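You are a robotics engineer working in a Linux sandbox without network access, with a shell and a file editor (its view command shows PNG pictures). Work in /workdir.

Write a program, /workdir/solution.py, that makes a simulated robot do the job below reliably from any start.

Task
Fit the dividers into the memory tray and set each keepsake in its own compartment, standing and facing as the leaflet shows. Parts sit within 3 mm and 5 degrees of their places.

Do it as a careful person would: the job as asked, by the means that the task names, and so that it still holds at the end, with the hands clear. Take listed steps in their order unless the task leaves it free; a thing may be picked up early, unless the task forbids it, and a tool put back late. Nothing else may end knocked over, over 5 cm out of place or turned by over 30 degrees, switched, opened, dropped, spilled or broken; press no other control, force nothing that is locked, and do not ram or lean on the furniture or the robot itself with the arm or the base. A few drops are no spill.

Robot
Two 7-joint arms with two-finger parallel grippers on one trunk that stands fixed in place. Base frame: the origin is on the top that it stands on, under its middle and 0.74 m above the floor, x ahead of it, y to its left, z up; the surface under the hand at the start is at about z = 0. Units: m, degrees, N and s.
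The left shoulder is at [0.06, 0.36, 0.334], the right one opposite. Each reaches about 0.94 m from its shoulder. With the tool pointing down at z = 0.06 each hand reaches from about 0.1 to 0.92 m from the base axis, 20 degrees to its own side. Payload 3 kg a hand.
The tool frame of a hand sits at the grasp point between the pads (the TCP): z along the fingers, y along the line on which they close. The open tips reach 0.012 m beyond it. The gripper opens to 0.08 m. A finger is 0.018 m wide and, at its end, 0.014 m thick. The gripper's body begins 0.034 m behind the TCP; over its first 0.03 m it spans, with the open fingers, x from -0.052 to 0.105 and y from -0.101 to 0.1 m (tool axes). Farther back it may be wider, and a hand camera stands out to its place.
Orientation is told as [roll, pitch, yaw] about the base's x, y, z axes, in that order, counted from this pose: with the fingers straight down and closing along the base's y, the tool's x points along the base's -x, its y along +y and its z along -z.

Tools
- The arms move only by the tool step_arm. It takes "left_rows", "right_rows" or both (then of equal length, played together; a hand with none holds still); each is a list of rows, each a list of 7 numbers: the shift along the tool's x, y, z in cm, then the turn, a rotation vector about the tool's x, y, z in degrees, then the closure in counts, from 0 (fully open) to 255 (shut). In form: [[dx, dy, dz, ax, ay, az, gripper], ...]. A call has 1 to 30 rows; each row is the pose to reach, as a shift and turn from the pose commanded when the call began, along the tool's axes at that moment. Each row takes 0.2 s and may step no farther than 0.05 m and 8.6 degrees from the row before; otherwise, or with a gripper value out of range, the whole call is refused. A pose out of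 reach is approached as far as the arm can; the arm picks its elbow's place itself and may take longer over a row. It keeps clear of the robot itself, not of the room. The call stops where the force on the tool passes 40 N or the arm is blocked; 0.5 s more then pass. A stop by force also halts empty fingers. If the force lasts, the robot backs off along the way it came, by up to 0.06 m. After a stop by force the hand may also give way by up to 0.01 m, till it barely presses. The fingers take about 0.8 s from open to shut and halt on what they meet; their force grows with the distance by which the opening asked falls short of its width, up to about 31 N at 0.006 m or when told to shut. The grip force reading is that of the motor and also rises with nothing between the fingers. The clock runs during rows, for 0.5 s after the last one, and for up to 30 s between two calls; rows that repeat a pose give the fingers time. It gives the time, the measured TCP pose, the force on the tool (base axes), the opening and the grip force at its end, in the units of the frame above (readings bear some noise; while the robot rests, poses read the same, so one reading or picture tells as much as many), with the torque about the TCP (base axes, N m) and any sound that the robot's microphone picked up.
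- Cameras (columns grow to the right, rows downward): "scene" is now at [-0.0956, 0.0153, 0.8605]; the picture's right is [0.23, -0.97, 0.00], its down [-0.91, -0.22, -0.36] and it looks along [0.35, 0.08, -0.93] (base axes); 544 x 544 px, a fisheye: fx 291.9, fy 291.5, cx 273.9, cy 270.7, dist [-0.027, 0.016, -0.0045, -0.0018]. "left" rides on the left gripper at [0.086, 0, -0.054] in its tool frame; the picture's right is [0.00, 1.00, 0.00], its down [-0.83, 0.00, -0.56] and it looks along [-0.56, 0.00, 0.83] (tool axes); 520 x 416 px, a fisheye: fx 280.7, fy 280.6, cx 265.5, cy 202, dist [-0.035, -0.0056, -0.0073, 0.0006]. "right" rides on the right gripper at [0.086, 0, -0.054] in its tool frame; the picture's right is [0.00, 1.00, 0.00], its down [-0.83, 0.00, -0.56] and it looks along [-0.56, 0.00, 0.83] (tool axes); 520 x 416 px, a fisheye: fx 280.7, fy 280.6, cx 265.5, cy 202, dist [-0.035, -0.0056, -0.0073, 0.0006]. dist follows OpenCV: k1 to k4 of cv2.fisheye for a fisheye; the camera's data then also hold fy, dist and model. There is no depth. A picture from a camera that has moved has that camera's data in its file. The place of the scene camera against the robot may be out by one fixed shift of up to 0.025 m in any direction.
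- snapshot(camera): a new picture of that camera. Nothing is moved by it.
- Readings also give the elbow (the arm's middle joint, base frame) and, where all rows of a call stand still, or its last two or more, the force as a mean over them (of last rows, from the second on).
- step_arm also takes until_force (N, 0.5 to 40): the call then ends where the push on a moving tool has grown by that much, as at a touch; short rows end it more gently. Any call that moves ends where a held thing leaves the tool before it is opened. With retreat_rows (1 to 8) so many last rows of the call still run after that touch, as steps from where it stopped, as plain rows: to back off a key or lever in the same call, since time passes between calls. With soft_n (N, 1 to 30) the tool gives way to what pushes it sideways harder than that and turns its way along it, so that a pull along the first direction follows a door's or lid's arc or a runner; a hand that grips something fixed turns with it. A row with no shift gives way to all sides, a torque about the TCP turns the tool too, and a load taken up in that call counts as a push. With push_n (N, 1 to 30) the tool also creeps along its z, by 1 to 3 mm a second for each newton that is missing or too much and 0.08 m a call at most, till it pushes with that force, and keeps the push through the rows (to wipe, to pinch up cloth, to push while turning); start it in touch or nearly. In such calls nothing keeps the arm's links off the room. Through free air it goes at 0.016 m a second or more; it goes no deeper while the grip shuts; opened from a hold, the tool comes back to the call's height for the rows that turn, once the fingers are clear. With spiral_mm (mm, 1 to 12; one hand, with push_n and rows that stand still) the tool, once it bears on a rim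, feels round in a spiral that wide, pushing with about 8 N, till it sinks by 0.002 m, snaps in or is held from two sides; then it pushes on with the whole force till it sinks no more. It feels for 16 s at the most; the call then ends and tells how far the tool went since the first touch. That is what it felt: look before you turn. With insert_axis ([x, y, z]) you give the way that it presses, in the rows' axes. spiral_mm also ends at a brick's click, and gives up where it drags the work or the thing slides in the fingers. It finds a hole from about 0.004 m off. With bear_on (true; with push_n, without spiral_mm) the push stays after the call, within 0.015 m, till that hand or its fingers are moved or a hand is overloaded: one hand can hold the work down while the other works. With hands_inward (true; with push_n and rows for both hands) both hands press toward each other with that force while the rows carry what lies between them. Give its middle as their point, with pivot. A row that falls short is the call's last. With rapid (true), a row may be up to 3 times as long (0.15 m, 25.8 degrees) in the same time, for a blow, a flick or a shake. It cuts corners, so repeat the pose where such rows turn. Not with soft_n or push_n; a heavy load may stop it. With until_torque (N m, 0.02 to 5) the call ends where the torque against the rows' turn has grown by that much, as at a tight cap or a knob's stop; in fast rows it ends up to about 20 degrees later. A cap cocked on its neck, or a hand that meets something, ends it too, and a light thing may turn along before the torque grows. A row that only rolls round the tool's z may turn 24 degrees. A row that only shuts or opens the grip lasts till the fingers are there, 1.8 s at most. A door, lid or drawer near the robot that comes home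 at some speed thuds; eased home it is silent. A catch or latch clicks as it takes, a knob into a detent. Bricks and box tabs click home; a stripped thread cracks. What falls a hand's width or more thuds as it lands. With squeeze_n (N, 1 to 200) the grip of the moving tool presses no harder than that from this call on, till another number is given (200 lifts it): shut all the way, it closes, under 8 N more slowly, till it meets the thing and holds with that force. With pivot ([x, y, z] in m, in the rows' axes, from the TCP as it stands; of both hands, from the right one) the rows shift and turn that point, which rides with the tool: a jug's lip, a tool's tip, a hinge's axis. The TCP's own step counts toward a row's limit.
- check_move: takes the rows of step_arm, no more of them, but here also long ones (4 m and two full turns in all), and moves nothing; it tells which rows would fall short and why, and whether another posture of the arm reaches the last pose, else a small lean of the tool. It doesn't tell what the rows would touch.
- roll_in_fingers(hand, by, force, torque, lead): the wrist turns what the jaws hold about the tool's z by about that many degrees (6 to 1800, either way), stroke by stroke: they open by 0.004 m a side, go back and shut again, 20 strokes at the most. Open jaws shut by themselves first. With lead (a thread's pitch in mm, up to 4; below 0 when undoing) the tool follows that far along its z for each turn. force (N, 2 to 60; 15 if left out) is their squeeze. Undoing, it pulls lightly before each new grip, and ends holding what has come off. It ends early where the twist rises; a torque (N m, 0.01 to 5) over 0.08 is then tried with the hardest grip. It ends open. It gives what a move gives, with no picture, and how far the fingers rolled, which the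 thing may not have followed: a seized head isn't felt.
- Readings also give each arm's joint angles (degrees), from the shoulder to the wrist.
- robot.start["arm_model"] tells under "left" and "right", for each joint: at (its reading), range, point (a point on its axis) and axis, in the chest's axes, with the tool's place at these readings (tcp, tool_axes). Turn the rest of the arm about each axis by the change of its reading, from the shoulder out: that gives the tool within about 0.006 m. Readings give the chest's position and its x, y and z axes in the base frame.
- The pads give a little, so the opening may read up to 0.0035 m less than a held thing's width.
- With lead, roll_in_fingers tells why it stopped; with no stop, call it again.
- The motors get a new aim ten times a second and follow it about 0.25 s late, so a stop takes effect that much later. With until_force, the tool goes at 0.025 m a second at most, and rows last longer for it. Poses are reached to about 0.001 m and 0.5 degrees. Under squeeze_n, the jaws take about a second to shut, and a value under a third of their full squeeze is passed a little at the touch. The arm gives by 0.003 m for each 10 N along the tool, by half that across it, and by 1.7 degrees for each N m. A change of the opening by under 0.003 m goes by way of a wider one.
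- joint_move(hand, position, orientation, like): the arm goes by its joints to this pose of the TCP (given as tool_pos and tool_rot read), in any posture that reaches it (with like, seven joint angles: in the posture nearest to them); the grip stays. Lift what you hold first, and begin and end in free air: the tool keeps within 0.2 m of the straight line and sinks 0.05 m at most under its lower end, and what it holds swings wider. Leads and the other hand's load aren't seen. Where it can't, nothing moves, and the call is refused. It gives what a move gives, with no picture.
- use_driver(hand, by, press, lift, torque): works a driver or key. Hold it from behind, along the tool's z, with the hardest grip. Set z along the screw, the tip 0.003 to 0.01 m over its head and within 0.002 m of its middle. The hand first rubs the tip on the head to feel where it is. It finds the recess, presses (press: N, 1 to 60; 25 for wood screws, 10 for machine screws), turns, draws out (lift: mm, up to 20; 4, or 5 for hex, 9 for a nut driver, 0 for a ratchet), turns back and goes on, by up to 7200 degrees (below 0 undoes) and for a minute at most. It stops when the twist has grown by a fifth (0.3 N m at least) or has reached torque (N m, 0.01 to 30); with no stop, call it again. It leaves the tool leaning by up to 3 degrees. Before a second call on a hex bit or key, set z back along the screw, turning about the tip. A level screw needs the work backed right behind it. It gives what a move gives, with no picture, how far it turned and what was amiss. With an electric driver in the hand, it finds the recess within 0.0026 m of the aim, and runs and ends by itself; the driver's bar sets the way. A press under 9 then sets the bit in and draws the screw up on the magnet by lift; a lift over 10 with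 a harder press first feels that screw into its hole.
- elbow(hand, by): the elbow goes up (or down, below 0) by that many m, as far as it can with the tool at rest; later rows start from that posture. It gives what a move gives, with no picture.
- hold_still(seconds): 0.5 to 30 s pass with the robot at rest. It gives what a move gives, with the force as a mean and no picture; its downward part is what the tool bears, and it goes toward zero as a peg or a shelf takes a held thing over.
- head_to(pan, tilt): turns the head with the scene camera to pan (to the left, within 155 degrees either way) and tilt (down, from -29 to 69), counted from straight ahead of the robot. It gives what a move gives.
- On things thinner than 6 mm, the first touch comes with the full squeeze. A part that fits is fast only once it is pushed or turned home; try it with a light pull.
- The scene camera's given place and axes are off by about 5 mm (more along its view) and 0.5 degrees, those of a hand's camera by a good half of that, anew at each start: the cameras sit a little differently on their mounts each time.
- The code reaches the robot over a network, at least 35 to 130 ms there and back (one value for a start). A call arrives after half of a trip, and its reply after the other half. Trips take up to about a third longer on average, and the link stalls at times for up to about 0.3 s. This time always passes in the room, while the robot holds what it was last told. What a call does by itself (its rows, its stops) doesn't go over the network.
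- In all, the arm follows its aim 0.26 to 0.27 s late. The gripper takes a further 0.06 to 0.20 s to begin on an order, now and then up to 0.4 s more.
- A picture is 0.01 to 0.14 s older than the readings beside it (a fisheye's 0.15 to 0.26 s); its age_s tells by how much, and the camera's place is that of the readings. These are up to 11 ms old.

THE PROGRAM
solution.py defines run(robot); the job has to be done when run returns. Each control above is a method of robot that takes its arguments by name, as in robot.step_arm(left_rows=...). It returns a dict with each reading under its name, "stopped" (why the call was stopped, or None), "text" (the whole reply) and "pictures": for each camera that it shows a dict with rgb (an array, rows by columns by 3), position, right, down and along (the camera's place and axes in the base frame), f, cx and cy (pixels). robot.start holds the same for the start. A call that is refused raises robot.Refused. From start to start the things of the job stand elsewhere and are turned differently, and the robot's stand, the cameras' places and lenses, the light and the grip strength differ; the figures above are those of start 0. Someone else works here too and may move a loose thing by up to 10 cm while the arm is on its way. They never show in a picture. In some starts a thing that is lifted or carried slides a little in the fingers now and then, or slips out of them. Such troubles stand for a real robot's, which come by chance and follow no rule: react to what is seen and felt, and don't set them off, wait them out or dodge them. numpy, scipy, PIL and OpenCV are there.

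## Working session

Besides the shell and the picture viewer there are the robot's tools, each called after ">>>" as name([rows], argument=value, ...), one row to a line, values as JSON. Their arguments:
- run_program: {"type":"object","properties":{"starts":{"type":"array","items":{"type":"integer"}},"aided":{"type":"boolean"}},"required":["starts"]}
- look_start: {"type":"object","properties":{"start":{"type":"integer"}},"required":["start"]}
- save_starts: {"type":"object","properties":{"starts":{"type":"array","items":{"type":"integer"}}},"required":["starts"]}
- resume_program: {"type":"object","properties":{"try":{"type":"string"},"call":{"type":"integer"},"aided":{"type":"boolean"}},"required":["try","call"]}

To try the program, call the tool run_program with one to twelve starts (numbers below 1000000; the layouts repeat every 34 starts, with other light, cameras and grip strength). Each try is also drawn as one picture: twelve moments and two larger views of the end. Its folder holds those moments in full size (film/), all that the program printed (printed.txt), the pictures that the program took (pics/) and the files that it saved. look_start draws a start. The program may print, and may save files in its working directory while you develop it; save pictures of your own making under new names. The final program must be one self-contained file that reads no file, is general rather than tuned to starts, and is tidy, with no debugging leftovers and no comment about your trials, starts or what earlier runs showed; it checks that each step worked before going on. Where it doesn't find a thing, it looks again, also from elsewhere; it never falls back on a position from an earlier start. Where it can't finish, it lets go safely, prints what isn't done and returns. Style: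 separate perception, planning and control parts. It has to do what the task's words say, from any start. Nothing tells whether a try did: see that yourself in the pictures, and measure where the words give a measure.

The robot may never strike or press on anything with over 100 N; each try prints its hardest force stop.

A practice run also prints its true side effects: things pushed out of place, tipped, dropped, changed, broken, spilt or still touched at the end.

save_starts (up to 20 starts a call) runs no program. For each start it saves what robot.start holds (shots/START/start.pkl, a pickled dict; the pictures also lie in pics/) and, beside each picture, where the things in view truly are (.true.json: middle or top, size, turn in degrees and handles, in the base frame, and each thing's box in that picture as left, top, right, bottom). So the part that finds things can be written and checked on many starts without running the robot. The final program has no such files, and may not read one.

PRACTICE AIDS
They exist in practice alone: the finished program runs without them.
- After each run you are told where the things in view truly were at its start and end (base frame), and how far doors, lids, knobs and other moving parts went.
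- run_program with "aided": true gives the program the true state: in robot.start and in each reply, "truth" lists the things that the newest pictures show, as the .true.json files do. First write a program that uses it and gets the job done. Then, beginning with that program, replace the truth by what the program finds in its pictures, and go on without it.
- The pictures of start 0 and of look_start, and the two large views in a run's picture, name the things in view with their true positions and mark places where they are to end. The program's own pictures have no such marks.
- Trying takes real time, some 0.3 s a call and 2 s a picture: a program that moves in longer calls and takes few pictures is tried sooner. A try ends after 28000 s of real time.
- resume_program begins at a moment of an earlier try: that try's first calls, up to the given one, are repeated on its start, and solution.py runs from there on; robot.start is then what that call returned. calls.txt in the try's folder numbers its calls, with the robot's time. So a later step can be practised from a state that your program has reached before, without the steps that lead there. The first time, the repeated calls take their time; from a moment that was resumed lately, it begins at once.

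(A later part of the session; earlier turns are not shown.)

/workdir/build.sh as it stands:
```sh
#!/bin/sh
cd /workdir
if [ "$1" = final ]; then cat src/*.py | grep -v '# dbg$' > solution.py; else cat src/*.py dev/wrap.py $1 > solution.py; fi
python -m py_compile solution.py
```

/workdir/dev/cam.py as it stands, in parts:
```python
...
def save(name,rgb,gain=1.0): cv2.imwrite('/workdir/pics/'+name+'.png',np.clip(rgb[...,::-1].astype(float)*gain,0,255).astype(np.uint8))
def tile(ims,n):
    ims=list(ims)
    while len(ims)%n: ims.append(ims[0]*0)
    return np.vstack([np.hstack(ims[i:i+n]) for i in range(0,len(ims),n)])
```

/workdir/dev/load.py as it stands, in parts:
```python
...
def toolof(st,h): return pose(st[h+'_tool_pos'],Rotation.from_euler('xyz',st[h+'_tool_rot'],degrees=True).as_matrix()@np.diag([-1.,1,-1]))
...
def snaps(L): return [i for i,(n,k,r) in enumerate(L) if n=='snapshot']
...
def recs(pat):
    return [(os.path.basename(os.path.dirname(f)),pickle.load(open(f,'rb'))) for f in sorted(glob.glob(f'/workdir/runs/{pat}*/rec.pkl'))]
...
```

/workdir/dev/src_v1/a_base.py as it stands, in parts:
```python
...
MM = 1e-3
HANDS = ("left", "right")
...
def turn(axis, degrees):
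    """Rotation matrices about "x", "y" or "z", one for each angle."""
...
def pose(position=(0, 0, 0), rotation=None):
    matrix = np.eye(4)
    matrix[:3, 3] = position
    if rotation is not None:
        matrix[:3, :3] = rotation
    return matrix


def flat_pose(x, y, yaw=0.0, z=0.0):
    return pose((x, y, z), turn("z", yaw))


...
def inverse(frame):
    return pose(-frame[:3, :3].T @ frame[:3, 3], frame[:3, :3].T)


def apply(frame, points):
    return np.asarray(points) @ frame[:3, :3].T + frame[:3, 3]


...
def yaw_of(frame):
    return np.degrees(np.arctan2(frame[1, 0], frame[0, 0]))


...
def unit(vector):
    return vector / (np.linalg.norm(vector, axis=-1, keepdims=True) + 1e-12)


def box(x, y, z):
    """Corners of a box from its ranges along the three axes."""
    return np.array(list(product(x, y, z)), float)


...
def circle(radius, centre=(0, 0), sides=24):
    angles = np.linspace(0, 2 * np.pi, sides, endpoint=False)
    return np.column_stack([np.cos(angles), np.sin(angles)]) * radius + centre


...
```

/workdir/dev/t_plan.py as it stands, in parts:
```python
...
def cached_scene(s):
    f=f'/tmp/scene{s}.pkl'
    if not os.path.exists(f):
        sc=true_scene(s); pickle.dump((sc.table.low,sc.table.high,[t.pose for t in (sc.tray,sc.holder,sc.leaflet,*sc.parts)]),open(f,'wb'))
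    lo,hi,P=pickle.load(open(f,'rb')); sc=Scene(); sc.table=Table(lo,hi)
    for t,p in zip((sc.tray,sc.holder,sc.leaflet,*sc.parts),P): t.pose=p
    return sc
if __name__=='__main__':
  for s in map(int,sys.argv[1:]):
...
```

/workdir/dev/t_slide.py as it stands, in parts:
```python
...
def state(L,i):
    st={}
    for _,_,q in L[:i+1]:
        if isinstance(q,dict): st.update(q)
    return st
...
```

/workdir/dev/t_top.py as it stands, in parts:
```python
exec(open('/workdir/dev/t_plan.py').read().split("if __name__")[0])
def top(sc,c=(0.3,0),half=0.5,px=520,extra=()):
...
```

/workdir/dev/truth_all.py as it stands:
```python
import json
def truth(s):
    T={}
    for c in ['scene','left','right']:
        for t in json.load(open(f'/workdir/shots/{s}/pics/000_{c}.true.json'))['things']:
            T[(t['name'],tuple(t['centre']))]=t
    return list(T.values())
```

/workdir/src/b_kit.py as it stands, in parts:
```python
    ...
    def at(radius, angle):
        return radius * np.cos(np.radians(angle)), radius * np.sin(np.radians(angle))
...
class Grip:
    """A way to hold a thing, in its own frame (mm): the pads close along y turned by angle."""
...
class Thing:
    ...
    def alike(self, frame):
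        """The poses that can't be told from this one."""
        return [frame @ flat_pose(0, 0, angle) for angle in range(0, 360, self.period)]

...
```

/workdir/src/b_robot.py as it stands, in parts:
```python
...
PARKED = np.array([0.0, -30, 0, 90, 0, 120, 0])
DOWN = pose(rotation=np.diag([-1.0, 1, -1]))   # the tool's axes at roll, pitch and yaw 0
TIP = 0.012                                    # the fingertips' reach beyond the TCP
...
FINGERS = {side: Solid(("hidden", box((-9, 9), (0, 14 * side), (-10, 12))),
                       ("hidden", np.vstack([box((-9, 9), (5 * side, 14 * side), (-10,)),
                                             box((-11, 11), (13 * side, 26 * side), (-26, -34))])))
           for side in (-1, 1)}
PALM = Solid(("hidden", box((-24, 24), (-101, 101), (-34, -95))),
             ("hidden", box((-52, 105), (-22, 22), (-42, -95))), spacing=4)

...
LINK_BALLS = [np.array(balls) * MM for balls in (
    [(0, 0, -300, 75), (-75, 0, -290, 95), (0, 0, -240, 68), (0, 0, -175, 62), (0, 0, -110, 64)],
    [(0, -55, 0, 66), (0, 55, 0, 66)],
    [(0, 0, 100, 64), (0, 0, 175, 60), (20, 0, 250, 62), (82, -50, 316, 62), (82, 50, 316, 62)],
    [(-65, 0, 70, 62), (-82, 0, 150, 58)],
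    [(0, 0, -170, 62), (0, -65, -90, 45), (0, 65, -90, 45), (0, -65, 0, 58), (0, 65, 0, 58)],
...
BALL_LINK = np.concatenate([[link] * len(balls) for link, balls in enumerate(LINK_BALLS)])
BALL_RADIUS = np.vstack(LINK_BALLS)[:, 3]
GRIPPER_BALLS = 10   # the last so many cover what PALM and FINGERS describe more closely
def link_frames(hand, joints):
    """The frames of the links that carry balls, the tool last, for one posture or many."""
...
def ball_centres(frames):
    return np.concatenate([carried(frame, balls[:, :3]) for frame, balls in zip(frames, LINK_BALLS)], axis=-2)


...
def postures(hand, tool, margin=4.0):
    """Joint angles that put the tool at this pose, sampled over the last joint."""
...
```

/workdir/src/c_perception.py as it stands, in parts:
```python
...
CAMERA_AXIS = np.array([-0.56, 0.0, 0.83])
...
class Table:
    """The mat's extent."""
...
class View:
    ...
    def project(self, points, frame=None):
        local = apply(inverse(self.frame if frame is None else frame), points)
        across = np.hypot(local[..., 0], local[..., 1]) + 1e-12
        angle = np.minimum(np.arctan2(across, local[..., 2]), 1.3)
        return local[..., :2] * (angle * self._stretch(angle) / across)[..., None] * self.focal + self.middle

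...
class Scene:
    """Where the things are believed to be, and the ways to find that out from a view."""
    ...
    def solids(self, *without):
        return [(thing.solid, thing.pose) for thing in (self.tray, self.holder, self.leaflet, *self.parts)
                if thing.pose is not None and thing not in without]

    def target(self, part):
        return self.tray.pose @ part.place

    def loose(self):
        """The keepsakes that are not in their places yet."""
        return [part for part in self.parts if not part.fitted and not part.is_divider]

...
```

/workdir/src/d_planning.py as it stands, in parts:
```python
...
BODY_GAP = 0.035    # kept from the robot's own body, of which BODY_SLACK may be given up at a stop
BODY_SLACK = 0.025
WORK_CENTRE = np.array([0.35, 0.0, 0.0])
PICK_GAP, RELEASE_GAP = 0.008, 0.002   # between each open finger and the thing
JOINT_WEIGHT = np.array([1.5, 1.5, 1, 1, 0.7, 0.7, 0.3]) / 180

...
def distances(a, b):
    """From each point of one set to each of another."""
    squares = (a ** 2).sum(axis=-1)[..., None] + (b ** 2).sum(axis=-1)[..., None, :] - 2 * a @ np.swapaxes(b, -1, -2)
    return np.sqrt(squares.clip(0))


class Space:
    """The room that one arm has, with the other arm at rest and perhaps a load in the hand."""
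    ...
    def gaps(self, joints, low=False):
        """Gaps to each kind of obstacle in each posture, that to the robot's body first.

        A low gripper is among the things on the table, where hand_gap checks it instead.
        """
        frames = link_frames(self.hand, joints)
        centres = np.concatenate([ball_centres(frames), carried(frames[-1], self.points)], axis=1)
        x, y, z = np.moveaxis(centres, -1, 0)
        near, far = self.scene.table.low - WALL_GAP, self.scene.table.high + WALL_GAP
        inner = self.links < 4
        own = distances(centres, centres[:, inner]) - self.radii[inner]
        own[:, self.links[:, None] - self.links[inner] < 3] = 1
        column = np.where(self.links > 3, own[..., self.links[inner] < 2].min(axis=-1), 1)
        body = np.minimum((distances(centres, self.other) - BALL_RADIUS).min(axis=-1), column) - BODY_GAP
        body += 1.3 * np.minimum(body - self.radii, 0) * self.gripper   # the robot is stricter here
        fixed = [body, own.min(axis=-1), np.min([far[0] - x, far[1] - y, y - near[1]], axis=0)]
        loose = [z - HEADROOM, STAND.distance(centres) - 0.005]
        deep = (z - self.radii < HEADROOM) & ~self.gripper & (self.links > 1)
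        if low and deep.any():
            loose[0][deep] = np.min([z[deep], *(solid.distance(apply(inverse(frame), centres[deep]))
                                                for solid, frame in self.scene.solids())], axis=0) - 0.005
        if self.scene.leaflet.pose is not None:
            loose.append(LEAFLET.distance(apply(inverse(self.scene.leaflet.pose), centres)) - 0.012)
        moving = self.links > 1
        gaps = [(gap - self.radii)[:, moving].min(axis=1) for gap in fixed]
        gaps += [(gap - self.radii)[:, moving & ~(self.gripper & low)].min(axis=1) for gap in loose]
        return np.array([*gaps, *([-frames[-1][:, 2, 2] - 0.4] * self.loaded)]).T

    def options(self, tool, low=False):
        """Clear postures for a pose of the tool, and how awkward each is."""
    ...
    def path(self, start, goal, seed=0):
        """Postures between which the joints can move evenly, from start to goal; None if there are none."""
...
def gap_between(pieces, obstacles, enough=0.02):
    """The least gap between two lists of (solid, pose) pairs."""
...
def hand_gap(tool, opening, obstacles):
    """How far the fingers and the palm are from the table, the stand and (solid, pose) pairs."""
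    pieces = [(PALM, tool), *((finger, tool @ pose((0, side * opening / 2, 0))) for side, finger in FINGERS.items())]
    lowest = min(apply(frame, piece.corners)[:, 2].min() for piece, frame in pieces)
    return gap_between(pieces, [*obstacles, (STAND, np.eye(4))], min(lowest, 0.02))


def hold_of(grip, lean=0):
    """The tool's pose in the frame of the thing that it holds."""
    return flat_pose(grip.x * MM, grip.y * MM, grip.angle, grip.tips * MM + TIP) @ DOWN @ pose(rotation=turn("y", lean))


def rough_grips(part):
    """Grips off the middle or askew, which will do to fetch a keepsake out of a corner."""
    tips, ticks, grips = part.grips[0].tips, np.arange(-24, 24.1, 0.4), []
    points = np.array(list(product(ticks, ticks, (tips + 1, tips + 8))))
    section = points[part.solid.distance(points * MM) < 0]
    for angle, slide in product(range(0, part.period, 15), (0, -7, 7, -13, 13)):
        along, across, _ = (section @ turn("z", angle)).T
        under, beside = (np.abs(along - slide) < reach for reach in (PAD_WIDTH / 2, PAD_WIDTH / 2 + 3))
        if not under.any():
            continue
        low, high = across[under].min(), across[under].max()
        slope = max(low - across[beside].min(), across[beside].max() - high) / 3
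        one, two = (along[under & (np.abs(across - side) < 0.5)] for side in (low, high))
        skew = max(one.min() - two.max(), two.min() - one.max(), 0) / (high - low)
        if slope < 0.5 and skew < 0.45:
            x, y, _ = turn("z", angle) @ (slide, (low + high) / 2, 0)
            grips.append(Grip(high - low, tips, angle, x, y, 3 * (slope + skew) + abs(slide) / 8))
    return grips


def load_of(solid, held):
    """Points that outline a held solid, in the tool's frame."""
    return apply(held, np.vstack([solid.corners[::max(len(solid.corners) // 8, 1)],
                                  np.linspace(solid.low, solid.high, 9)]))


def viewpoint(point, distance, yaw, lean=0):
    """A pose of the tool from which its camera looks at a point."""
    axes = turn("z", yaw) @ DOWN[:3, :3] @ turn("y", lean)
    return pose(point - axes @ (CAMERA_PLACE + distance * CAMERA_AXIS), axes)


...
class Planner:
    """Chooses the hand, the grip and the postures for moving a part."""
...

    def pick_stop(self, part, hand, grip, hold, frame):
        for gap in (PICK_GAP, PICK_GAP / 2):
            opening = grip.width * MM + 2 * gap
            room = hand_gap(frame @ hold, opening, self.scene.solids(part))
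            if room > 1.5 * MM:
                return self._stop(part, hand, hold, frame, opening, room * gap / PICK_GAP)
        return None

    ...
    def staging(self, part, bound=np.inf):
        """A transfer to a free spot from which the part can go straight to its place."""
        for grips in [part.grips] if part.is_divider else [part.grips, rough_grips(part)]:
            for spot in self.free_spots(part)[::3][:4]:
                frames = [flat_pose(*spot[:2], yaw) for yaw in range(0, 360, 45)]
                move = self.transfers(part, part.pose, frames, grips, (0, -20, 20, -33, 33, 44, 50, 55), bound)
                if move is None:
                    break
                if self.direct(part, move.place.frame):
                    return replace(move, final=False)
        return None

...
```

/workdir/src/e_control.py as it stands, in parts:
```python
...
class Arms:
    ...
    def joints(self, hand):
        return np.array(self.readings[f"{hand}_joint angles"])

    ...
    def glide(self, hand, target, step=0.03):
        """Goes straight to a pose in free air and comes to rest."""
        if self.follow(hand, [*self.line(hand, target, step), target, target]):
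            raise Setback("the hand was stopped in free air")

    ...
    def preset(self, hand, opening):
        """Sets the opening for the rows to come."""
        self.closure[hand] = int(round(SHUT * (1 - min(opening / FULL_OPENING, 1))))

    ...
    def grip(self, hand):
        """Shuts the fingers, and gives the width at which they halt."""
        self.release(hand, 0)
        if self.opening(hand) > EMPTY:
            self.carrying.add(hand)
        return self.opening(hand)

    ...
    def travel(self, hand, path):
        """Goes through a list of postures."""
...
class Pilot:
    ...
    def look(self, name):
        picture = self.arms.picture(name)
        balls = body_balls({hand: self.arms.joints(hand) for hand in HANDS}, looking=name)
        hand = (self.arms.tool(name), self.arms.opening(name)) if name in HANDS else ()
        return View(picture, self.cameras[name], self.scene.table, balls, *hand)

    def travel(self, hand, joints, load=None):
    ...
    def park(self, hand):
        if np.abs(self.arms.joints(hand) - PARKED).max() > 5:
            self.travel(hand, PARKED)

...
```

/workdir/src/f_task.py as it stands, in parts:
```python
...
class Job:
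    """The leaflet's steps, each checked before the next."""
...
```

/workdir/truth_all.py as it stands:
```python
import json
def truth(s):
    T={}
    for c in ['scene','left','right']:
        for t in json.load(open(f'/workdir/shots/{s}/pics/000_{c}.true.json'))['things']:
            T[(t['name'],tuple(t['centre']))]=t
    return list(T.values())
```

View /workdir/pics/m.png

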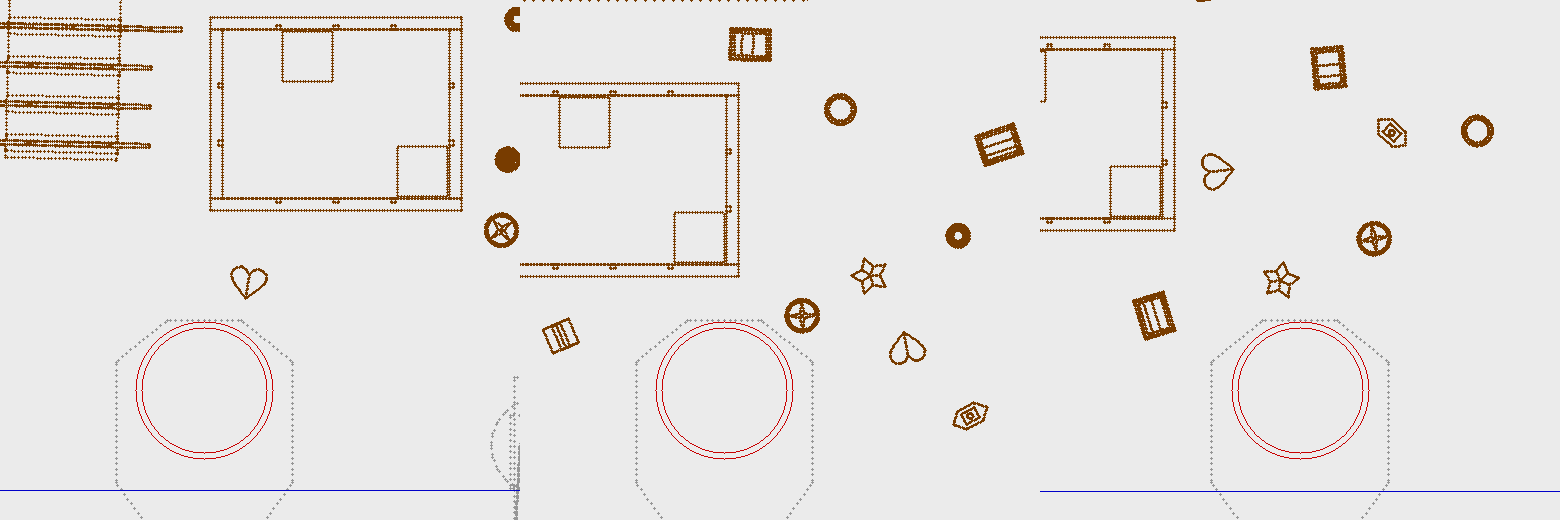

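```bash
cd /workdir; export OMP_NUM_THREADS=1 OPENBLAS_NUM_THREADS=1; cat > /tmp/a.py <<'E'
exec(open('/workdir/dev/t_plan.py').read().split("if __name__")[0])
import collections
s,name=int(sys.argv[1]),sys.argv[2]
sc=cached_scene(s); p=[p for p in sc.parts if p.name==name][0]
for q in sc.parts[:sc.parts.index(p)]: q.pose=sc.target(q); q.fitted=True
obs=sc.solids(p) if len(sys.argv)<4 else [(t.solid,t.pose) for t in (sc.tray,sc.holder)]
print(s,name,p.pose[:3,3])
res=[]; why=collections.Counter()
for g in rough_grips(p):
  for F in p.alike(p.pose):
    for lean in (-65,-55,-44,-33,-20,0,20,33,44,55,65,75):
        T=F@hold_of(g,lean); out=unit((p.pose[:3,3]-[0.06,0.36*np.sign(p.pose[1,3]),0])*[1,1,0])
        if -T[:3,2]@out<0.1 or abs(T[:3,1]@out)>0.7: continue
        hg=hand_gap(T,g.width*MM+0.008,obs)
        if hg<0.0015: why['hand',lean]+=1; continue
        for h in HANDS:
            J=postures(h,T)
            if not len(J): why['ik',h,lean]+=1; continue
            sp=Space(sc,h); G=sp.gaps(J[::2],True); m=np.minimum(G[:,0]+BODY_SLACK,G[:,1:].min(1)); k=m.argmax()
            res.append((m[k],h,lean,round(g.cost,1),round(yaw_of(T@DOWN)),(G[k]*1000).round(),J[::2][k].round(),len(sp.options(T,True)[0])))
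res.sort(key=lambda r:-r[0])
for r in res[:8]: print(round(r[0]*1000),*r[1:])
print(dict(why))
E
(python /tmp/a.py 5 heart > /tmp/p1.txt; python /tmp/a.py 10 star x >> /tmp/p1.txt) & python /tmp/a.py 16 compass x > /tmp/p2.txt; wait; cat /tmp/p1.txt /tmp/p2.txt
```

```text
5 heart [0.174 0.313 0.   ]
-38 right 33 0.4 21 [-63. 221. 209.  20.  54. 259.] [68. 62.  9. 69. 19. 72. 43.] 0
-38 left 33 0.4 21 [-63.   7. 343.  16.  54. 166.] [   7.   37.  -14.  153. -144.  -28. -203.] 0
-44 right 33 1.6 21 [-69. 225. 214.  20.  50. 280.] [ 82.  61. -12.  70.  38.  76.  35.] 0
-44 left 33 1.6 21 [-69.   5. 348.  16.  50. 172.] [   7.   37.  -13.  154. -143.  -27. -203.] 0
-52 right 20 2.4 21 [-77. 221. 199.  33.  63. 267.] [-124.  -60. -153.   78.   -9.   58.   57.] 0
-52 left 20 2.4 21 [-77.   1. 361.  33.  63. 201.] [  -2.   28.   -3.  158. -153.  -15. -191.] 0
-57 right 20 1.2 21 [-82. 212. 190.  33.  63. 252.] [ 42.  69.  47.  78. -33.  62.  69.] 0
-57 left 20 1.2 21 [-82.  -1. 392.  33.  63. 252.] [ 137.  -40. -120.  168.  108.  -24.  -69.] 0
{('hand', 33): 15, ('hand', 44): 22, ('hand', 55): 22, ('hand', 65): 22, ('hand', 75): 22, ('ik', 'left', 33): 2, ('hand', -65): 22, ('hand', -55): 22, ('hand', -44): 22, ('hand', -33): 22, ('hand', -20): 22}
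10 star [ 0.178 -0.339  0.   ]
12 left -20 1.9 176 [-13. 218. 329.  33.  63. 279.] [  59.   61.   23.   76.   -2.   53. -111.] 18
12 right -20 1.9 176 [-13.  29. 326.  33.  63. 212.] [  13.   29.  -17.  157. -151.  -18.  -29.] 45
0 left -20 1.3 161 [-25. 207. 323.  33.  63. 264.] [-135.  -75. -129.   68.  -37.   67. -109.] 0
0 right -20 1.3 161 [-25.  19. 322.  33.  63. 269.] [  32.   35.  -47.  168. -107.  -28.  -71.] 0
-2 left -20 1.8 -172 [-27. 218. 324.  33.  63. 275.] [-128.  -61. -149.   81.  -11.   47.  -95.] 0
-2 right -20 1.8 -172 [-27.  23. 339.  33.  63. 239.] [  46.   36.  -49.  165. -115.  -26.  -77.] 0
-2 left -20 1.1 176 [-27. 220. 332.  33.  63. 291.] [  65.   59.   15.   76.    7.   53. -115.] 0
-2 right -20 1.1 176 [-27.  23. 322.  33.  63. 224.] [-23.  32.  38. 161. 135. -19.  63.] 0
{('ik', 'left', 44): 3, ('hand', 55): 17, ('hand', 65): 17, ('hand', 75): 17, ('hand', -65): 19, ('hand', -55): 19, ('hand', -44): 19, ('hand', -33): 19, ('ik', 'right', 33): 5, ('hand', -20): 1, ('hand', 33): 1, ('hand', 44): 1}
16 compass [ 0.14  -0.444  0.   ]
3 right -20 2.2 137 [-22.  26. 335.  33.  63. 247.] [  -6.   37.  -50.  164. -115.  -26.  -79.] 47
3 right -20 2.2 122 [-22.  26. 328.  33.  63. 247.] [ -32.   30.  -31.  160. -134.  -19.  -51.] 50
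3 right -20 2.2 152 [-22.  25. 360.  33.  63. 180.] [ -16.   31.  -31.  158. -147.  -17.  -51.] 41
2 right -20 2.0 107 [-23.  25. 315.  33.  63. 254.] [ 138.  -29.  150.  162. -128.  -19.  -51.] 50
2 right -20 2.0 167 [-23.  25. 353.  33.  63. 206.] [   6.   34.  -50.  164. -123.  -19.  -87.] 40
-7 right -20 2.0 92 [-32.  21. 313.  33.  63. 265.] [ -65.   28.  -12.  161. -141.  -15.  -29.] 0
-10 right -20 0.9 167 [-35.  17. 347.  33.  63. 232.] [  11.   37.  -55.  167. -113.  -21.  -99.] 0
-10 right -20 0.9 107 [-35.  20. 321.  33.  63. 256.] [ -40.   30.  -33.  165. -123.  -19.  -57.] 0
{('hand', -65): 30, ('hand', -55): 30, ('hand', -44): 30, ('hand', -33): 30, ('hand', -20): 10, ('hand', 20): 10, ('hand', 33): 18, ('hand', 44): 19, ('hand', 55): 30, ('hand', 65): 30, ('hand', 75): 30, ('ik', 'left', -20): 20, ('ik', 'left', 20): 20, ('ik', 'left', 33): 12, ('ik', 'left', 44): 11, ('ik', 'right', 33): 6}
```

```bash
cd /workdir; cat > dev/x12.py <<'E'


def _run(robot):
    job = Job(robot); arms, pilot, scene = job.arms, job.pilot, job.scene
    scene.table = Table(np.array([-0.05, -0.7]), np.array([0.78, 0.7]))
    for hand in HANDS: pilot.park(hand)
    arms.preset("left", 0.0)
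    T = pose((0.38, 0.1, 0.25)) @ DOWN
    J, C = Space(scene, "left").options(T); pilot.travel("left", J[C.argmin()]); arms.glide("left", T)
    for yaw, lean, d in ((90, -40, 0.33), (90, -55, 0.33), (-90, 110, 0.33), (-90, 120, 0.3)):
        V = viewpoint(apply(T, (0.03, 0, -0.05)), d, yaw, lean)
        J, C = Space(scene, "right", arms.joints("left")).options(V)
        print(yaw, lean, len(J), V[:3, 3])
        if len(J):
            try:
                pilot.travel("right", J[C.argmin()]); arms.glide("right", V); pilot.look("right")
            except Setback as s: print(s)
E
./build.sh dev/x12.py; export OMP_NUM_THREADS=1; cat > /tmp/a.py <<'E'
exec(open('/workdir/dev/load.py').read())
T = pose((0.38, 0.1, 0.25)) @ DOWN; sc=Scene()
J, C = Space(sc, "left").options(T); q=J[C.argmin()]
for yaw in (90,-90):
  for lean in (-110,-55,-40,40,55,110,120):
    V = viewpoint(apply(T, (0.03, 0, -0.05)), 0.33, yaw, lean); print(yaw,lean,(V[:3,:3]@CAMERA_AXIS).round(2),V[:3,3].round(2),len(Space(sc,'right',q).options(V)[0]))
E
python /tmp/a.py
```

```text
90 -110 [0.   0.59 0.81] [ 0.35 -0.07  0.13] 0
90 -55 [ 0.    1.   -0.02] [ 0.35 -0.14  0.35] 35
90 -40 [ 0.    0.96 -0.28] [ 0.35 -0.12  0.4 ] 41
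90 40 [-0.  -0.1 -1. ] [0.35 0.17 0.53] 0
90 55 [-0.   -0.36 -0.93] [0.35 0.22 0.51] 0
90 110 [-0.   -0.97 -0.24] [0.35 0.34 0.32] 0
90 120 [-0.   -1.   -0.07] [0.35 0.34 0.28] 0
-90 -110 [ 0.   -0.59  0.81] [0.35 0.27 0.13] 0
-90 -55 [ 0.   -1.   -0.02] [0.35 0.34 0.35] 0
-90 -40 [ 0.   -0.96 -0.28] [0.35 0.32 0.4 ] 0
-90 40 [-0.   0.1 -1. ] [0.35 0.03 0.53] 0
-90 55 [-0.    0.36 -0.93] [ 0.35 -0.02  0.51] 23
-90 110 [-0.    0.97 -0.24] [ 0.35 -0.14  0.32] 6
-90 120 [-0.    1.   -0.07] [ 0.35 -0.14  0.28] 39
```

```bash
cd /workdir; sed -i 's/((90, -40, 0.33), (90, -55, 0.33), (-90, 110, 0.33), (-90, 120, 0.3))/((90, -40, 0.3), (90, -56, 0.3), (90, -56, 0.27), (60, -56, 0.3), (90, -66, 0.3))/' dev/x12.py; ./build.sh dev/x12.py
```

```text
(no output)
```

>>> run_program(starts=[0])

```text
start 0: the program ran to its end; ended at 29 s after 23 calls; force stops 0; side effects: none; picture: runs/018_start0/film.png
truly, at the start (base frame, m): memory tray middle [0.322, 0.126, 0.017], turned -90.0 degrees; long divider middle [0.416, 0.465, 0.018], turned -61.0 degrees; long divider middle [0.452, 0.486, 0.018], turned -61.0 degrees; short divider middle [0.306, 0.404, 0.018], turned -61.0 degrees; short divider middle [0.343, 0.424, 0.018], turned -61.0 degrees; short divider middle [0.379, 0.445, 0.018], turned -61.0 degrees; beach photo block middle [0.51, -0.023, 0.009], turned 32.0 degrees; yellow star middle [0.535, -0.155, 0.008], turned -66.0 degrees; toy lighthouse middle [0.491, 0.121, 0.023], turned 137.0 degrees; toy boat middle [0.278, -0.289, 0.015], turned 113.0 degrees; brass compass middle [0.328, -0.093, 0.008], turned -16.0 degrees; toy beach hut middle [0.285, -0.197, 0.017], turned -138.0 degrees; sand bottle middle [0.102, 0.152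, 0.021], turned -15.0 degrees; sunset photo block middle [0.045, -0.185, 0.009], turned -150.0 degrees; toy pail middle [0.156, 0.018, 0.014], turned -79.0 degrees; tray leaflet middle [0.675, 0.107, 0.133], turned -94.0 degrees
truly, at the end (base frame, m): memory tray middle [0.322, 0.126, 0.017], turned -90.0 degrees; long divider middle [0.416, 0.465, 0.018], turned -61.0 degrees; long divider middle [0.452, 0.486, 0.018], turned -61.0 degrees; short divider middle [0.306, 0.404, 0.018], turned -61.0 degrees; short divider middle [0.343, 0.424, 0.018], turned -61.0 degrees; short divider middle [0.379, 0.445, 0.018], turned -61.0 degrees; beach photo block middle [0.51, -0.023, 0.009], turned 32.0 degrees; yellow star middle [0.535, -0.155, 0.008], turned -66.0 degrees; toy lighthouse middle [0.491, 0.121, 0.023], turned 137.0 degrees; toy boat middle [0.278, -0.289, 0.015], turned 113.0 degrees; brass compass middle [0.328, -0.093, 0.008], turned -16.0 degrees; heart keepsake middle [0.09, -0.006, 0.008], turned -97.0 degrees; toy beach hut middle [0.285, -0.197, 0.017], turned -138.0 degrees; sand bottle middle [0.102, 0.152, 0.021], turned -15.0 degrees; sunset photo block middle [0.045, -0.185, 0.009], turned -150.0 degrees; toy pail middle [0.156, 0.018, 0.014], turned -79.0 degrees
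[20] 90 -66 24 [ 0.35   -0.1115  0.3044] | real 18 {'joint_move': 8, 'step_arm': 3, 'snapshot': 6}
```

```bash
cd /workdir; export OMP_NUM_THREADS=1; cat > /tmp/a.py <<'E'
exec(open('/workdir/dev/t_slide.py').read().split("if __name__")[0])
L=recs('018')[0][1]; ims=[]
for i in [snaps(L)[k] for k in (0,2,3)]:
    sc,v=at(L,i); T=toolof(state(L,i),'left')
    Z=4; im=cv2.resize(np.clip(v.rgb*1.3,0,255).astype(np.uint8),None,fx=Z,fy=Z,interpolation=cv2.INTER_CUBIC)
    for p in v.project(apply(T,PALM.edge_points)): cv2.circle(im,tuple((((p+.5)*Z-.5)).astype(int)),1,(0,255,0),-1)
    for x in range(-60,121,20):
        for z in range(-120,21,20):
            p=v.project(apply(T,np.array([x,0,z])*MM)); cv2.circle(im,tuple((((p+.5)*Z-.5)).astype(int)),3,(255,0,0) if x and z else (255,255,0),-1)
    c=((v.project(apply(T,np.array([30,0,-60])*MM)))*Z).astype(int); ims.append(cv2.getRectSubPix(im,(900,800),tuple(map(float,c))))
save('m',tile(ims[:2],2))
E
python /tmp/a.py
```

```text
(no output)
```

View /workdir/pics/m.png

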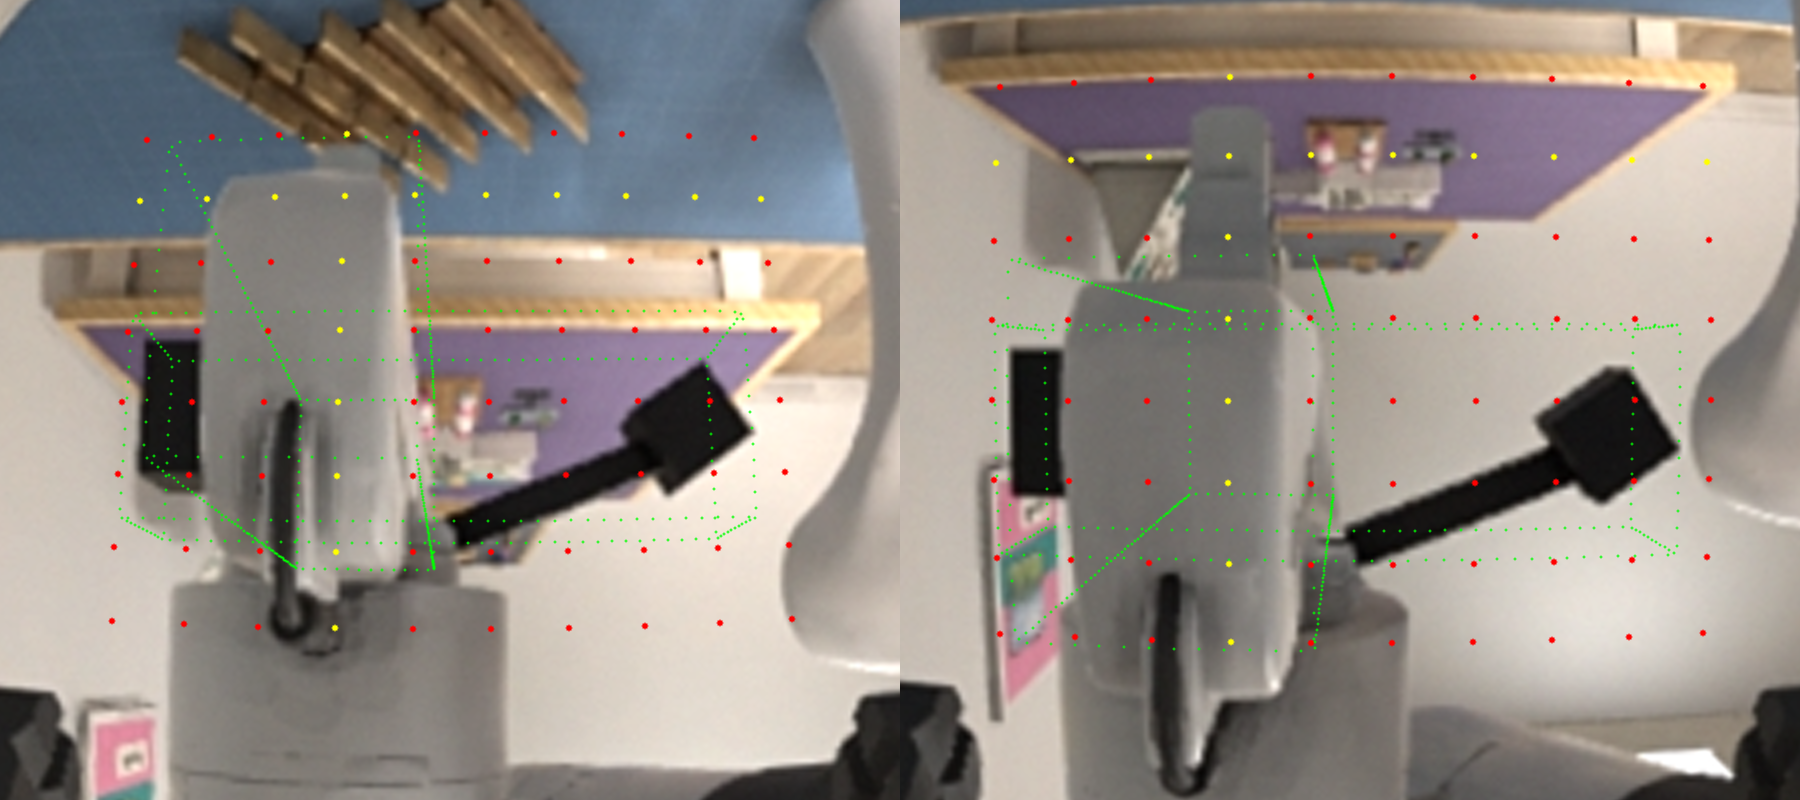

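```bash
cd /workdir; export OMP_NUM_THREADS=1; python - <<'E'
p='src/b_robot.py'; s=open(p).read()
a='''             ("hidden", box((-52, 105), (-22, 22), (-42, -95))), spacing=4)'''
b='''             ("hidden", box((-53, -24), (-24, 24), (-45, -85))),
             *(("hidden", np.array([(x, y, z) for x, z in outline for y in (-half, half)], float))
               for half, outline in ((15, [(93, -49), (108, -69), (88, -85), (71, -65)]),
                                     (8, [(24, -90), (24, -104), (80, -70), (85, -80)]))), spacing=4)'''
assert a in s; s=s.replace(a,b); open(p,'w').write(s)
E
cat > /tmp/a.py <<'E'
exec(open('/workdir/dev/t_slide.py').read().split("if __name__")[0])
L=recs('018')[0][1]; ims=[]
for i in [snaps(L)[k] for k in (3,4)]:
    sc,v=at(L,i); T=toolof(state(L,i),'left')
    Z=4; im=cv2.resize(np.clip(v.rgb*1.3,0,255).astype(np.uint8),None,fx=Z,fy=Z,interpolation=cv2.INTER_CUBIC)
    for S,F in [(PALM,T)]+[(f,T) for f in FINGERS.values()]:
      for p in v.project(apply(F,S.edge_points)): cv2.circle(im,tuple((((p+.5)*Z-.5)).astype(int)),1,(0,255,0),-1)
    c=((v.project(apply(T,np.array([20,0,-50])*MM)))*Z).astype(int); ims.append(cv2.getRectSubPix(im,(800,700),tuple(map(float,c))))
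save('m',tile(ims[:2],2))
E
python /tmp/a.py
```

```text
(no output)
```

View /workdir/pics/m.png

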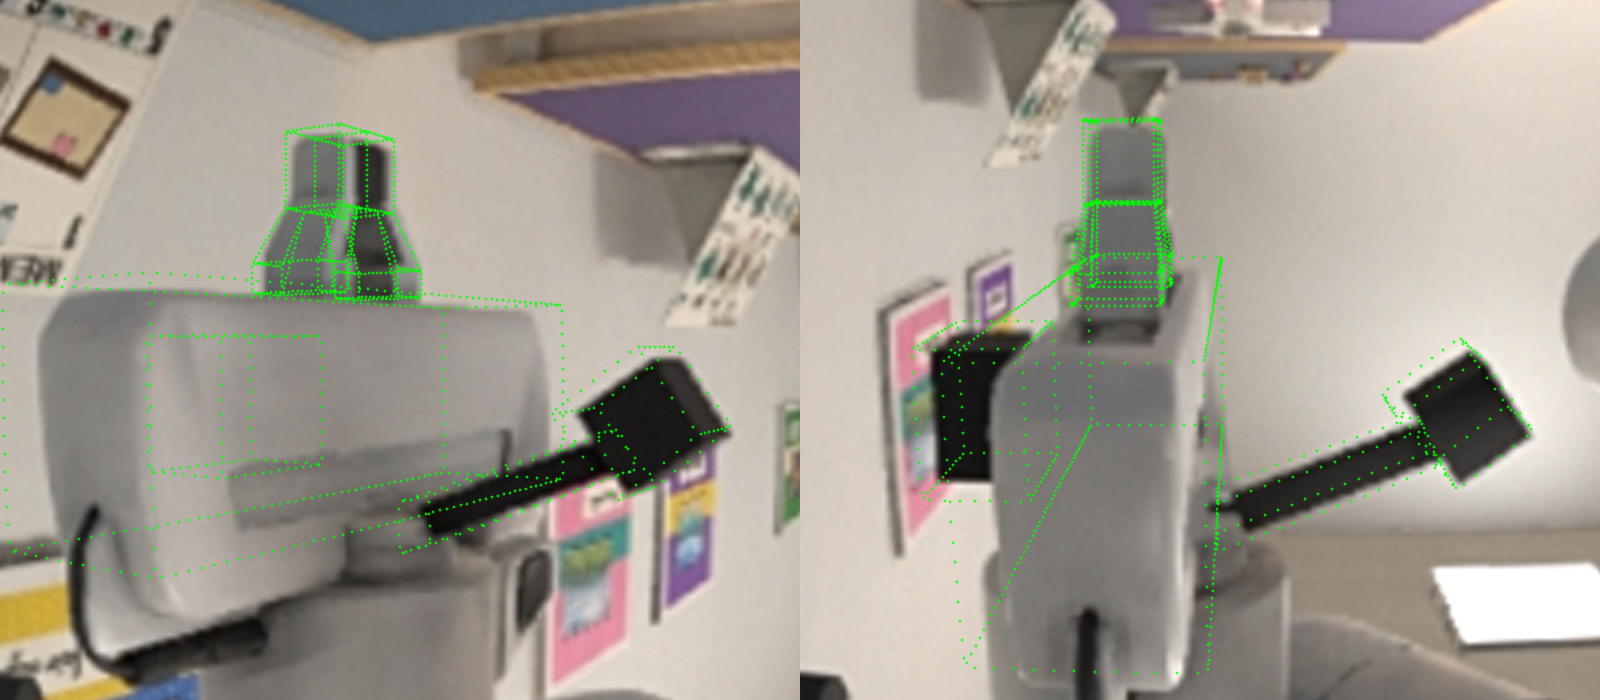

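```bash
cd /workdir; export OMP_NUM_THREADS=1 OPENBLAS_NUM_THREADS=1; python - <<'E'
p='src/d_planning.py'; s=open(p).read()
def rep(a,b):
    global s
    assert s.count(a)==1,a
    s=s.replace(a,b)
rep('''    return flat_pose(grip.x * MM, grip.y * MM, grip.angle, grip.tips * MM + TIP) @ DOWN @ pose(rotation=turn("y", lean))''',
'''    centred = pose((-0.75 * TIP * np.sin(np.radians(lean)), 0, 0), turn("y", lean))
    return flat_pose(grip.x * MM, grip.y * MM, grip.angle, grip.tips * MM + TIP) @ DOWN @ centred''')
rep('''            grips.append(Grip(high - low, tips, angle, x, y, 3 * (slope + skew) + abs(slide) / 8))
''','''            grips.append(Grip(high - low, tips, angle, x, y, 3 * (slope + skew) + abs(slide) / 8))
''')
rep('(0, -20, 20, -33, 33, 44, 50, 55), bound)','CORNER_LEANS, bound)')
rep('JOINT_WEIGHT = ','CORNER_LEANS = (0, -15, 15, -22, -29, 30, -35, 42, 50, 56)   # for reaching in beside the robot\'s body\nJOINT_WEIGHT = ')
rep('''    def pick_stop(self, part, hand, grip, hold, frame):
        for gap''','''    def pick_stop(self, part, hand, grip, hold, frame):
        if column_gap(frame @ hold) < BODY_GAP - BODY_SLACK / STRICTNESS:
            return None
        for gap''')
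rep('''        body += 1.3 * np.minimum(body - self.radii, 0) * self.gripper   # the robot is stricter here
''','''        body += (STRICTNESS - 1) * np.minimum(body - self.radii, 0) * self.gripper
''')
rep('BODY_SLACK = 0.025\n','BODY_SLACK = 0.025\nSTRICTNESS = 3.0    # so much more does it count if the gripper gives up some of that gap\n')
rep('''def hold_of(''','''def column_gap(tool):
    """How far the gripper is from the feet and the columns of the arms."""
    balls, fixed = LINK_BALLS[-1][-GRIPPER_BALLS:], BALL_LINK < 1
    feet = np.vstack([ball_centres(link_frames(hand, PARKED))[fixed] for hand in HANDS])
    return (distances(apply(tool, balls[:, :3]), feet) - np.tile(BALL_RADIUS[fixed], 2) - balls[:, 3:]).min()


def hold_of(''')
open(p,'w').write(s)
E
python - <<'E'
exec(open('/workdir/dev/load.py').read())
for l in (-30,30): print((hold_of(Grip(30,7),l)@[0,0,0.009,1])*1000)
E
(python dev/t_plan.py 5 16 26 9 > /tmp/p1.txt & python dev/t_plan.py 10 28 4 0 > /tmp/p2.txt; wait); cat /tmp/p1.txt /tmp/p2.txt
```

```text
[  -0.        0.       11.2058 1000.    ]
[   0.        0.       11.2058 1000.    ]
5 l4 l9g3 l8/15g3 l6 l6 r6<1,2> r5 r2 r2 r5 r7/15g2(stage heart [0.17 0.31] 15)<1,2> r5 r3 r2 l11/-30 r4 23
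16 l4 l5 l7/15g3 l7/15g3 l5 r8 r10/-30 l2 r6/-30 r7/-30T11(stage heart [ 0.11 -0.56] 30)<1,2> [NONE compass [ 0.14 -0.44]] l5 l7<1,2> r7/-30 r13 r11/-30<1,2> 39
26 r3 r3 r7g3 r4 r3 r8/-15 l6 l1 r4g1<1,2> l6 l5 l3 r3 l8/15<1,2> l4 12
9 l6 r6g5<1,2> r10/15g3 r7g3 r7g3 l10/15 r5 l5<1,2> l3 r5 r8/-15T8 r4 r4 r6 r4<1,2> 22
10 r3 r4 r3 r4 r4 l6 l6/29T13(stage compass [ 0.22 -0.44] 29) l2(stage heart [ 0.3  -0.27] 0) [NONE star [ 0.18 -0.34]] l2 r7 r5 l5 l3 l3 l8/15 r8 34
28 l4 l6 r3<1,2> r6g3 r6g3 r5 l5 l2 l8/-50g1(stage boat [ 0.1  -0.24] 50) r3 r4 l6 r3 r2 r5 l5 14
4 l5 l7<1,2> l9 l10 l10/30g3 l5 r7 r3 l2 l7/15 r4 r3 r3 r5<1,2> l6/15<1,2> 22
0 l6<1,2> l6 r4 r6g3 l6 r7/-15<2,1> r5<1,2> r2 l7<1,2> r6 l6/-42(stage heart [ 0.09 -0.01] 42) l6 l3 r2<1,2> l14/15<1,2> r4 22
```

```bash
cd /workdir; export OMP_NUM_THREADS=1 OPENBLAS_NUM_THREADS=1; cat > /tmp/a.py <<'E'
exec(open('/workdir/dev/t_plan.py').read().split("if __name__")[0])
import collections
s,name=int(sys.argv[1]),sys.argv[2]
sc=cached_scene(s); p=[p for p in sc.parts if p.name==name][0]
for q in sc.parts[:sc.parts.index(p)]: q.pose=sc.target(q); q.fitted=True
for q in sc.loose():
    if q is not p and q.name in sys.argv[3:]: q.pose=None
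obs=sc.solids(p); pl=Planner(sc)
print(s,name,p.pose[:3,3])
res=[]; why=collections.Counter()
for g in rough_grips(p):
  for F in p.alike(p.pose):
    for lean in CORNER_LEANS:
        H=hold_of(g,lean); T=F@H; cg=column_gap(T)
        if cg<0.026: continue
        hg=hand_gap(T,g.width*MM+0.008,obs)
        if hg<0.0015:
            who=[t.name for t in (sc.tray,sc.holder,*sc.parts) if t is not p and t.pose is not None and gap_between([(PALM,T),*((f,T@pose((0,k*(g.width/2+4)*MM,0))) for k,f in FINGERS.items())],[(t.solid,t.pose)])<0.0015]
            why['hand',lean,*who]+=1; continue
        for h in HANDS:
            n=len(Space(sc,h,load=load_of(p.solid,inverse(H))).options(T,True)[0]); st=pl.pick_stop(p,h,g,H,F)
            res.append((round(cg*1000),h,lean,round(g.cost,1),round(yaw_of(T@DOWN)),n,st and round(st.cost,1)))
res.sort(key=lambda r:-r[0])
print(*[r for r in res if r[5]][:14],sep='\n')
print(dict(why))
E
(python /tmp/a.py 5 heart > /tmp/p1.txt; python /tmp/a.py 10 star compass >> /tmp/p1.txt) & python /tmp/a.py 16 compass heart > /tmp/p2.txt; wait; cat /tmp/p1.txt /tmp/p2.txt | sed 's/np.float64//g'
```

```text
5 heart [0.174 0.313 0.   ]
(30, 'left', -15, (2.4), 141, 46, (9.0))
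(30, 'right', -15, (2.4), 141, 26, (2.8))
(30, 'left', -15, (1.6), -174, 37, (8.9))
(30, 'right', -15, (1.6), -174, 17, (3.5))
(29, 'left', -15, (1.6), 156, 45, (9.5))
(29, 'right', -15, (1.6), 156, 21, (3.4))
(29, 'left', -15, (1.6), 171, 44, (9.4))
(29, 'right', -15, (1.6), 171, 21, (3.5))
(28, 'left', -29, (1.6), 111, 27, None)
(28, 'right', -29, (1.6), 111, 42, (4.9))
(27, 'left', -22, (0.1), -174, 43, None)
(27, 'right', -22, (0.1), -174, 17, (4.9))
{('hand', 50, 'tray', 'short divider'): 15, ('hand', 56, 'tray', 'short divider'): 19, ('hand', 50, 'tray'): 5, ('hand', 56, 'tray'): 4, ('hand', 42, 'tray', 'short divider'): 1, ('hand', 42, 'tray'): 2, ('hand', 56, 'tray', 'short divider', 'short divider'): 1, ('hand', -35, 'tray'): 7, ('hand', -22, 'tray'): 8, ('hand', -29, 'tray', 'short divider'): 6, ('hand', -35, 'tray', 'short divider'): 12, ('hand', -29, 'tray'): 7, ('hand', -22, 'short divider'): 4, ('hand', -29, 'short divider'): 5}
10 star [ 0.178 -0.339  0.   ]

{('hand', 56): 16, ('hand', -35, 'heart'): 4, ('hand', -29, 'heart'): 1, ('hand', -35, 'tray'): 1}
16 compass [ 0.14  -0.444  0.   ]

{('hand', 56): 12, ('hand', 50, 'tray'): 4, ('hand', 56, 'tray'): 6, ('hand', -35, 'tray'): 3}
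```

```bash
cd /workdir; export OMP_NUM_THREADS=1 OPENBLAS_NUM_THREADS=1; python - <<'E'
p='src/d_planning.py'; s=open(p).read()
def rep(a,b):
    global s
    assert s.count(a)==1,a
    s=s.replace(a,b)
rep('''            grips.append(Grip(high - low, tips, angle, x, y, 3 * (slope + skew) + abs(slide) / 8))
''','''            cost = 3 * (slope + skew) + abs(slide) / 8
            grips += [Grip(high - low, tips + higher, angle, x, y, cost + higher / 5) for higher in (0, 3.5)]
''')
rep('''np.minimum(body - self.radii, 0) * self.gripper
''','''np.minimum(body - self.radii, 0) * self.gripper * (self.radii > 0.01)
''')
open(p,'w').write(s)
E
(python /tmp/a.py 5 heart > /tmp/p1.txt; python /tmp/a.py 10 star  >> /tmp/p1.txt) & python /tmp/a.py 16 compass > /tmp/p2.txt; wait; cat /tmp/p1.txt /tmp/p2.txt | sed 's/np.float64//g' | grep -v "^{"; (python dev/t_plan.py 5 16 > /tmp/p1.txt & python dev/t_plan.py 10 28 > /tmp/p2.txt; wait); cat /tmp/p1.txt /tmp/p2.txt
```

```text
5 heart [0.174 0.313 0.   ]
(33, 'left', -22, (1.6), -174, 40, None)
(33, 'right', -22, (1.6), -174, 19, (2.8))
(30, 'right', -35, (2.3), 111, 47, (4.4))
(30, 'left', -15, (2.4), 141, 46, (9.0))
(30, 'right', -15, (2.4), 141, 26, (2.8))
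(30, 'left', -15, (3.1), 141, 48, (8.9))
(30, 'right', -15, (3.1), 141, 26, (2.5))
(30, 'left', -15, (1.6), -174, 37, (8.9))
(30, 'right', -15, (1.6), -174, 17, (3.5))
(30, 'left', -15, (2.3), -174, 41, (8.8))
(30, 'right', -15, (2.3), -174, 19, (3.2))
(29, 'left', -15, (1.6), 156, 45, (9.5))
(29, 'right', -15, (1.6), 156, 21, (3.4))
(29, 'left', -15, (2.3), 156, 47, (9.5))
10 star [ 0.178 -0.339  0.   ]
(50, 'left', -35, (1.9), 176, 20, (3.3))
(50, 'left', -35, (2.6), 176, 20, (2.8))
(48, 'left', -35, (1.8), -172, 24, (2.7))
(48, 'left', -35, (2.5), -172, 24, (2.2))
(48, 'right', 56, (2.4), -13, 50, (3.6))
(45, 'left', -29, (1.9), 176, 18, (3.0))
(45, 'right', -29, (1.9), 176, 10, None)
(45, 'left', -29, (2.6), 176, 16, (2.6))
(45, 'right', -29, (2.6), 176, 8, None)
(44, 'left', 56, (2.1), 2, 15, (3.6))
(44, 'right', 56, (2.1), 2, 48, (3.6))
(44, 'left', -35, (1.1), 176, 19, (3.3))
(44, 'left', -35, (1.8), 176, 18, (2.8))
(43, 'right', 56, (1.7), -13, 50, (3.7))
16 compass [ 0.14  -0.444  0.   ]
(46, 'right', 56, (2.9), -58, 49, (4.0))
(46, 'right', 56, (2.9), -43, 49, (4.0))
(45, 'right', 56, (2.9), -28, 50, (4.0))
(44, 'right', 56, (2.7), -73, 47, (4.0))
(41, 'right', -29, (2.2), 122, 16, None)
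(41, 'right', -29, (2.9), 122, 12, None)
(41, 'right', -29, (2.2), 137, 14, None)
(41, 'right', -29, (2.9), 137, 11, None)
(41, 'right', -29, (2.2), 152, 11, None)
(41, 'right', -29, (2.9), 152, 10, None)
(40, 'right', 56, (1.6), -58, 49, (4.0))
(40, 'right', 56, (1.6), -43, 49, (4.0))
(40, 'right', 56, (1.6), -28, 50, (4.5))
(39, 'right', 56, (1.6), -73, 47, (4.1))
5 l4 l9g3 l8/15g3 l6 l6 r6^18<1,2> r5^19 r2 r2 r5^19 r7/15g2T10(stage heart [0.17 0.31] 15)<1,2> r5^19 r3^6 r2 l11/-30^21 r4^10 23
16 l4 l5 l7/15g3 l7/15g3 l5 r8^18 r10/-30^22 l2 r6/-30 r11/-50g2T16(stage compass [ 0.14 -0.44] 50)<1,2> l5^19 r12/30^22<1,2> l7^6<1,2> r7/-30^10 r13^18 r11/-30^11<1,2> 40
10 r3 r4 r3 r4 r4 l6^18 l9/30^22 l2 r7 l9/30^22 l5^19 l3^6 l3 l8/15^21 r8^10 13
28 l4 l6 r3<1,2> r6g3 r6g3 r5^18 l5^19 l2 l8/-50g1(stage boat [ 0.1  -0.24] 50) r3 r4^19 l6^19 r3^6 r2 r5^18 l5^10 11
```

```bash
cd /workdir; ls pics | head -40; for d in runs/00[3-9]*; do echo $d $(ls $d/pics | wc -l); done; grep -l -i leaflet dev/x*.py
```

```text
m.png
m2.png
runs/003_start0 44
runs/004_start0 56
runs/005_start0 24
runs/006_start0 26
runs/007_start0 20
runs/008_start0 16
runs/009_start18 86
dev/x1.py
dev/x2.py
```

```bash
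cd /workdir; export OMP_NUM_THREADS=1; python - <<'E'
exec(open('/workdir/dev/load.py').read())
from PIL import Image
fs=sorted(glob.glob('runs/00[34]*/pics/*.png')); ims=[]
for f in fs:
    im=cv2.resize(np.array(Image.open(f).convert('RGB')),(195,156)); cv2.putText(im,f[7]+os.path.basename(f)[:5],(2,12),0,0.4,(255,255,0)); ims.append(im)
save('m',tile(ims,9))
E
```

```text
(no output)
```

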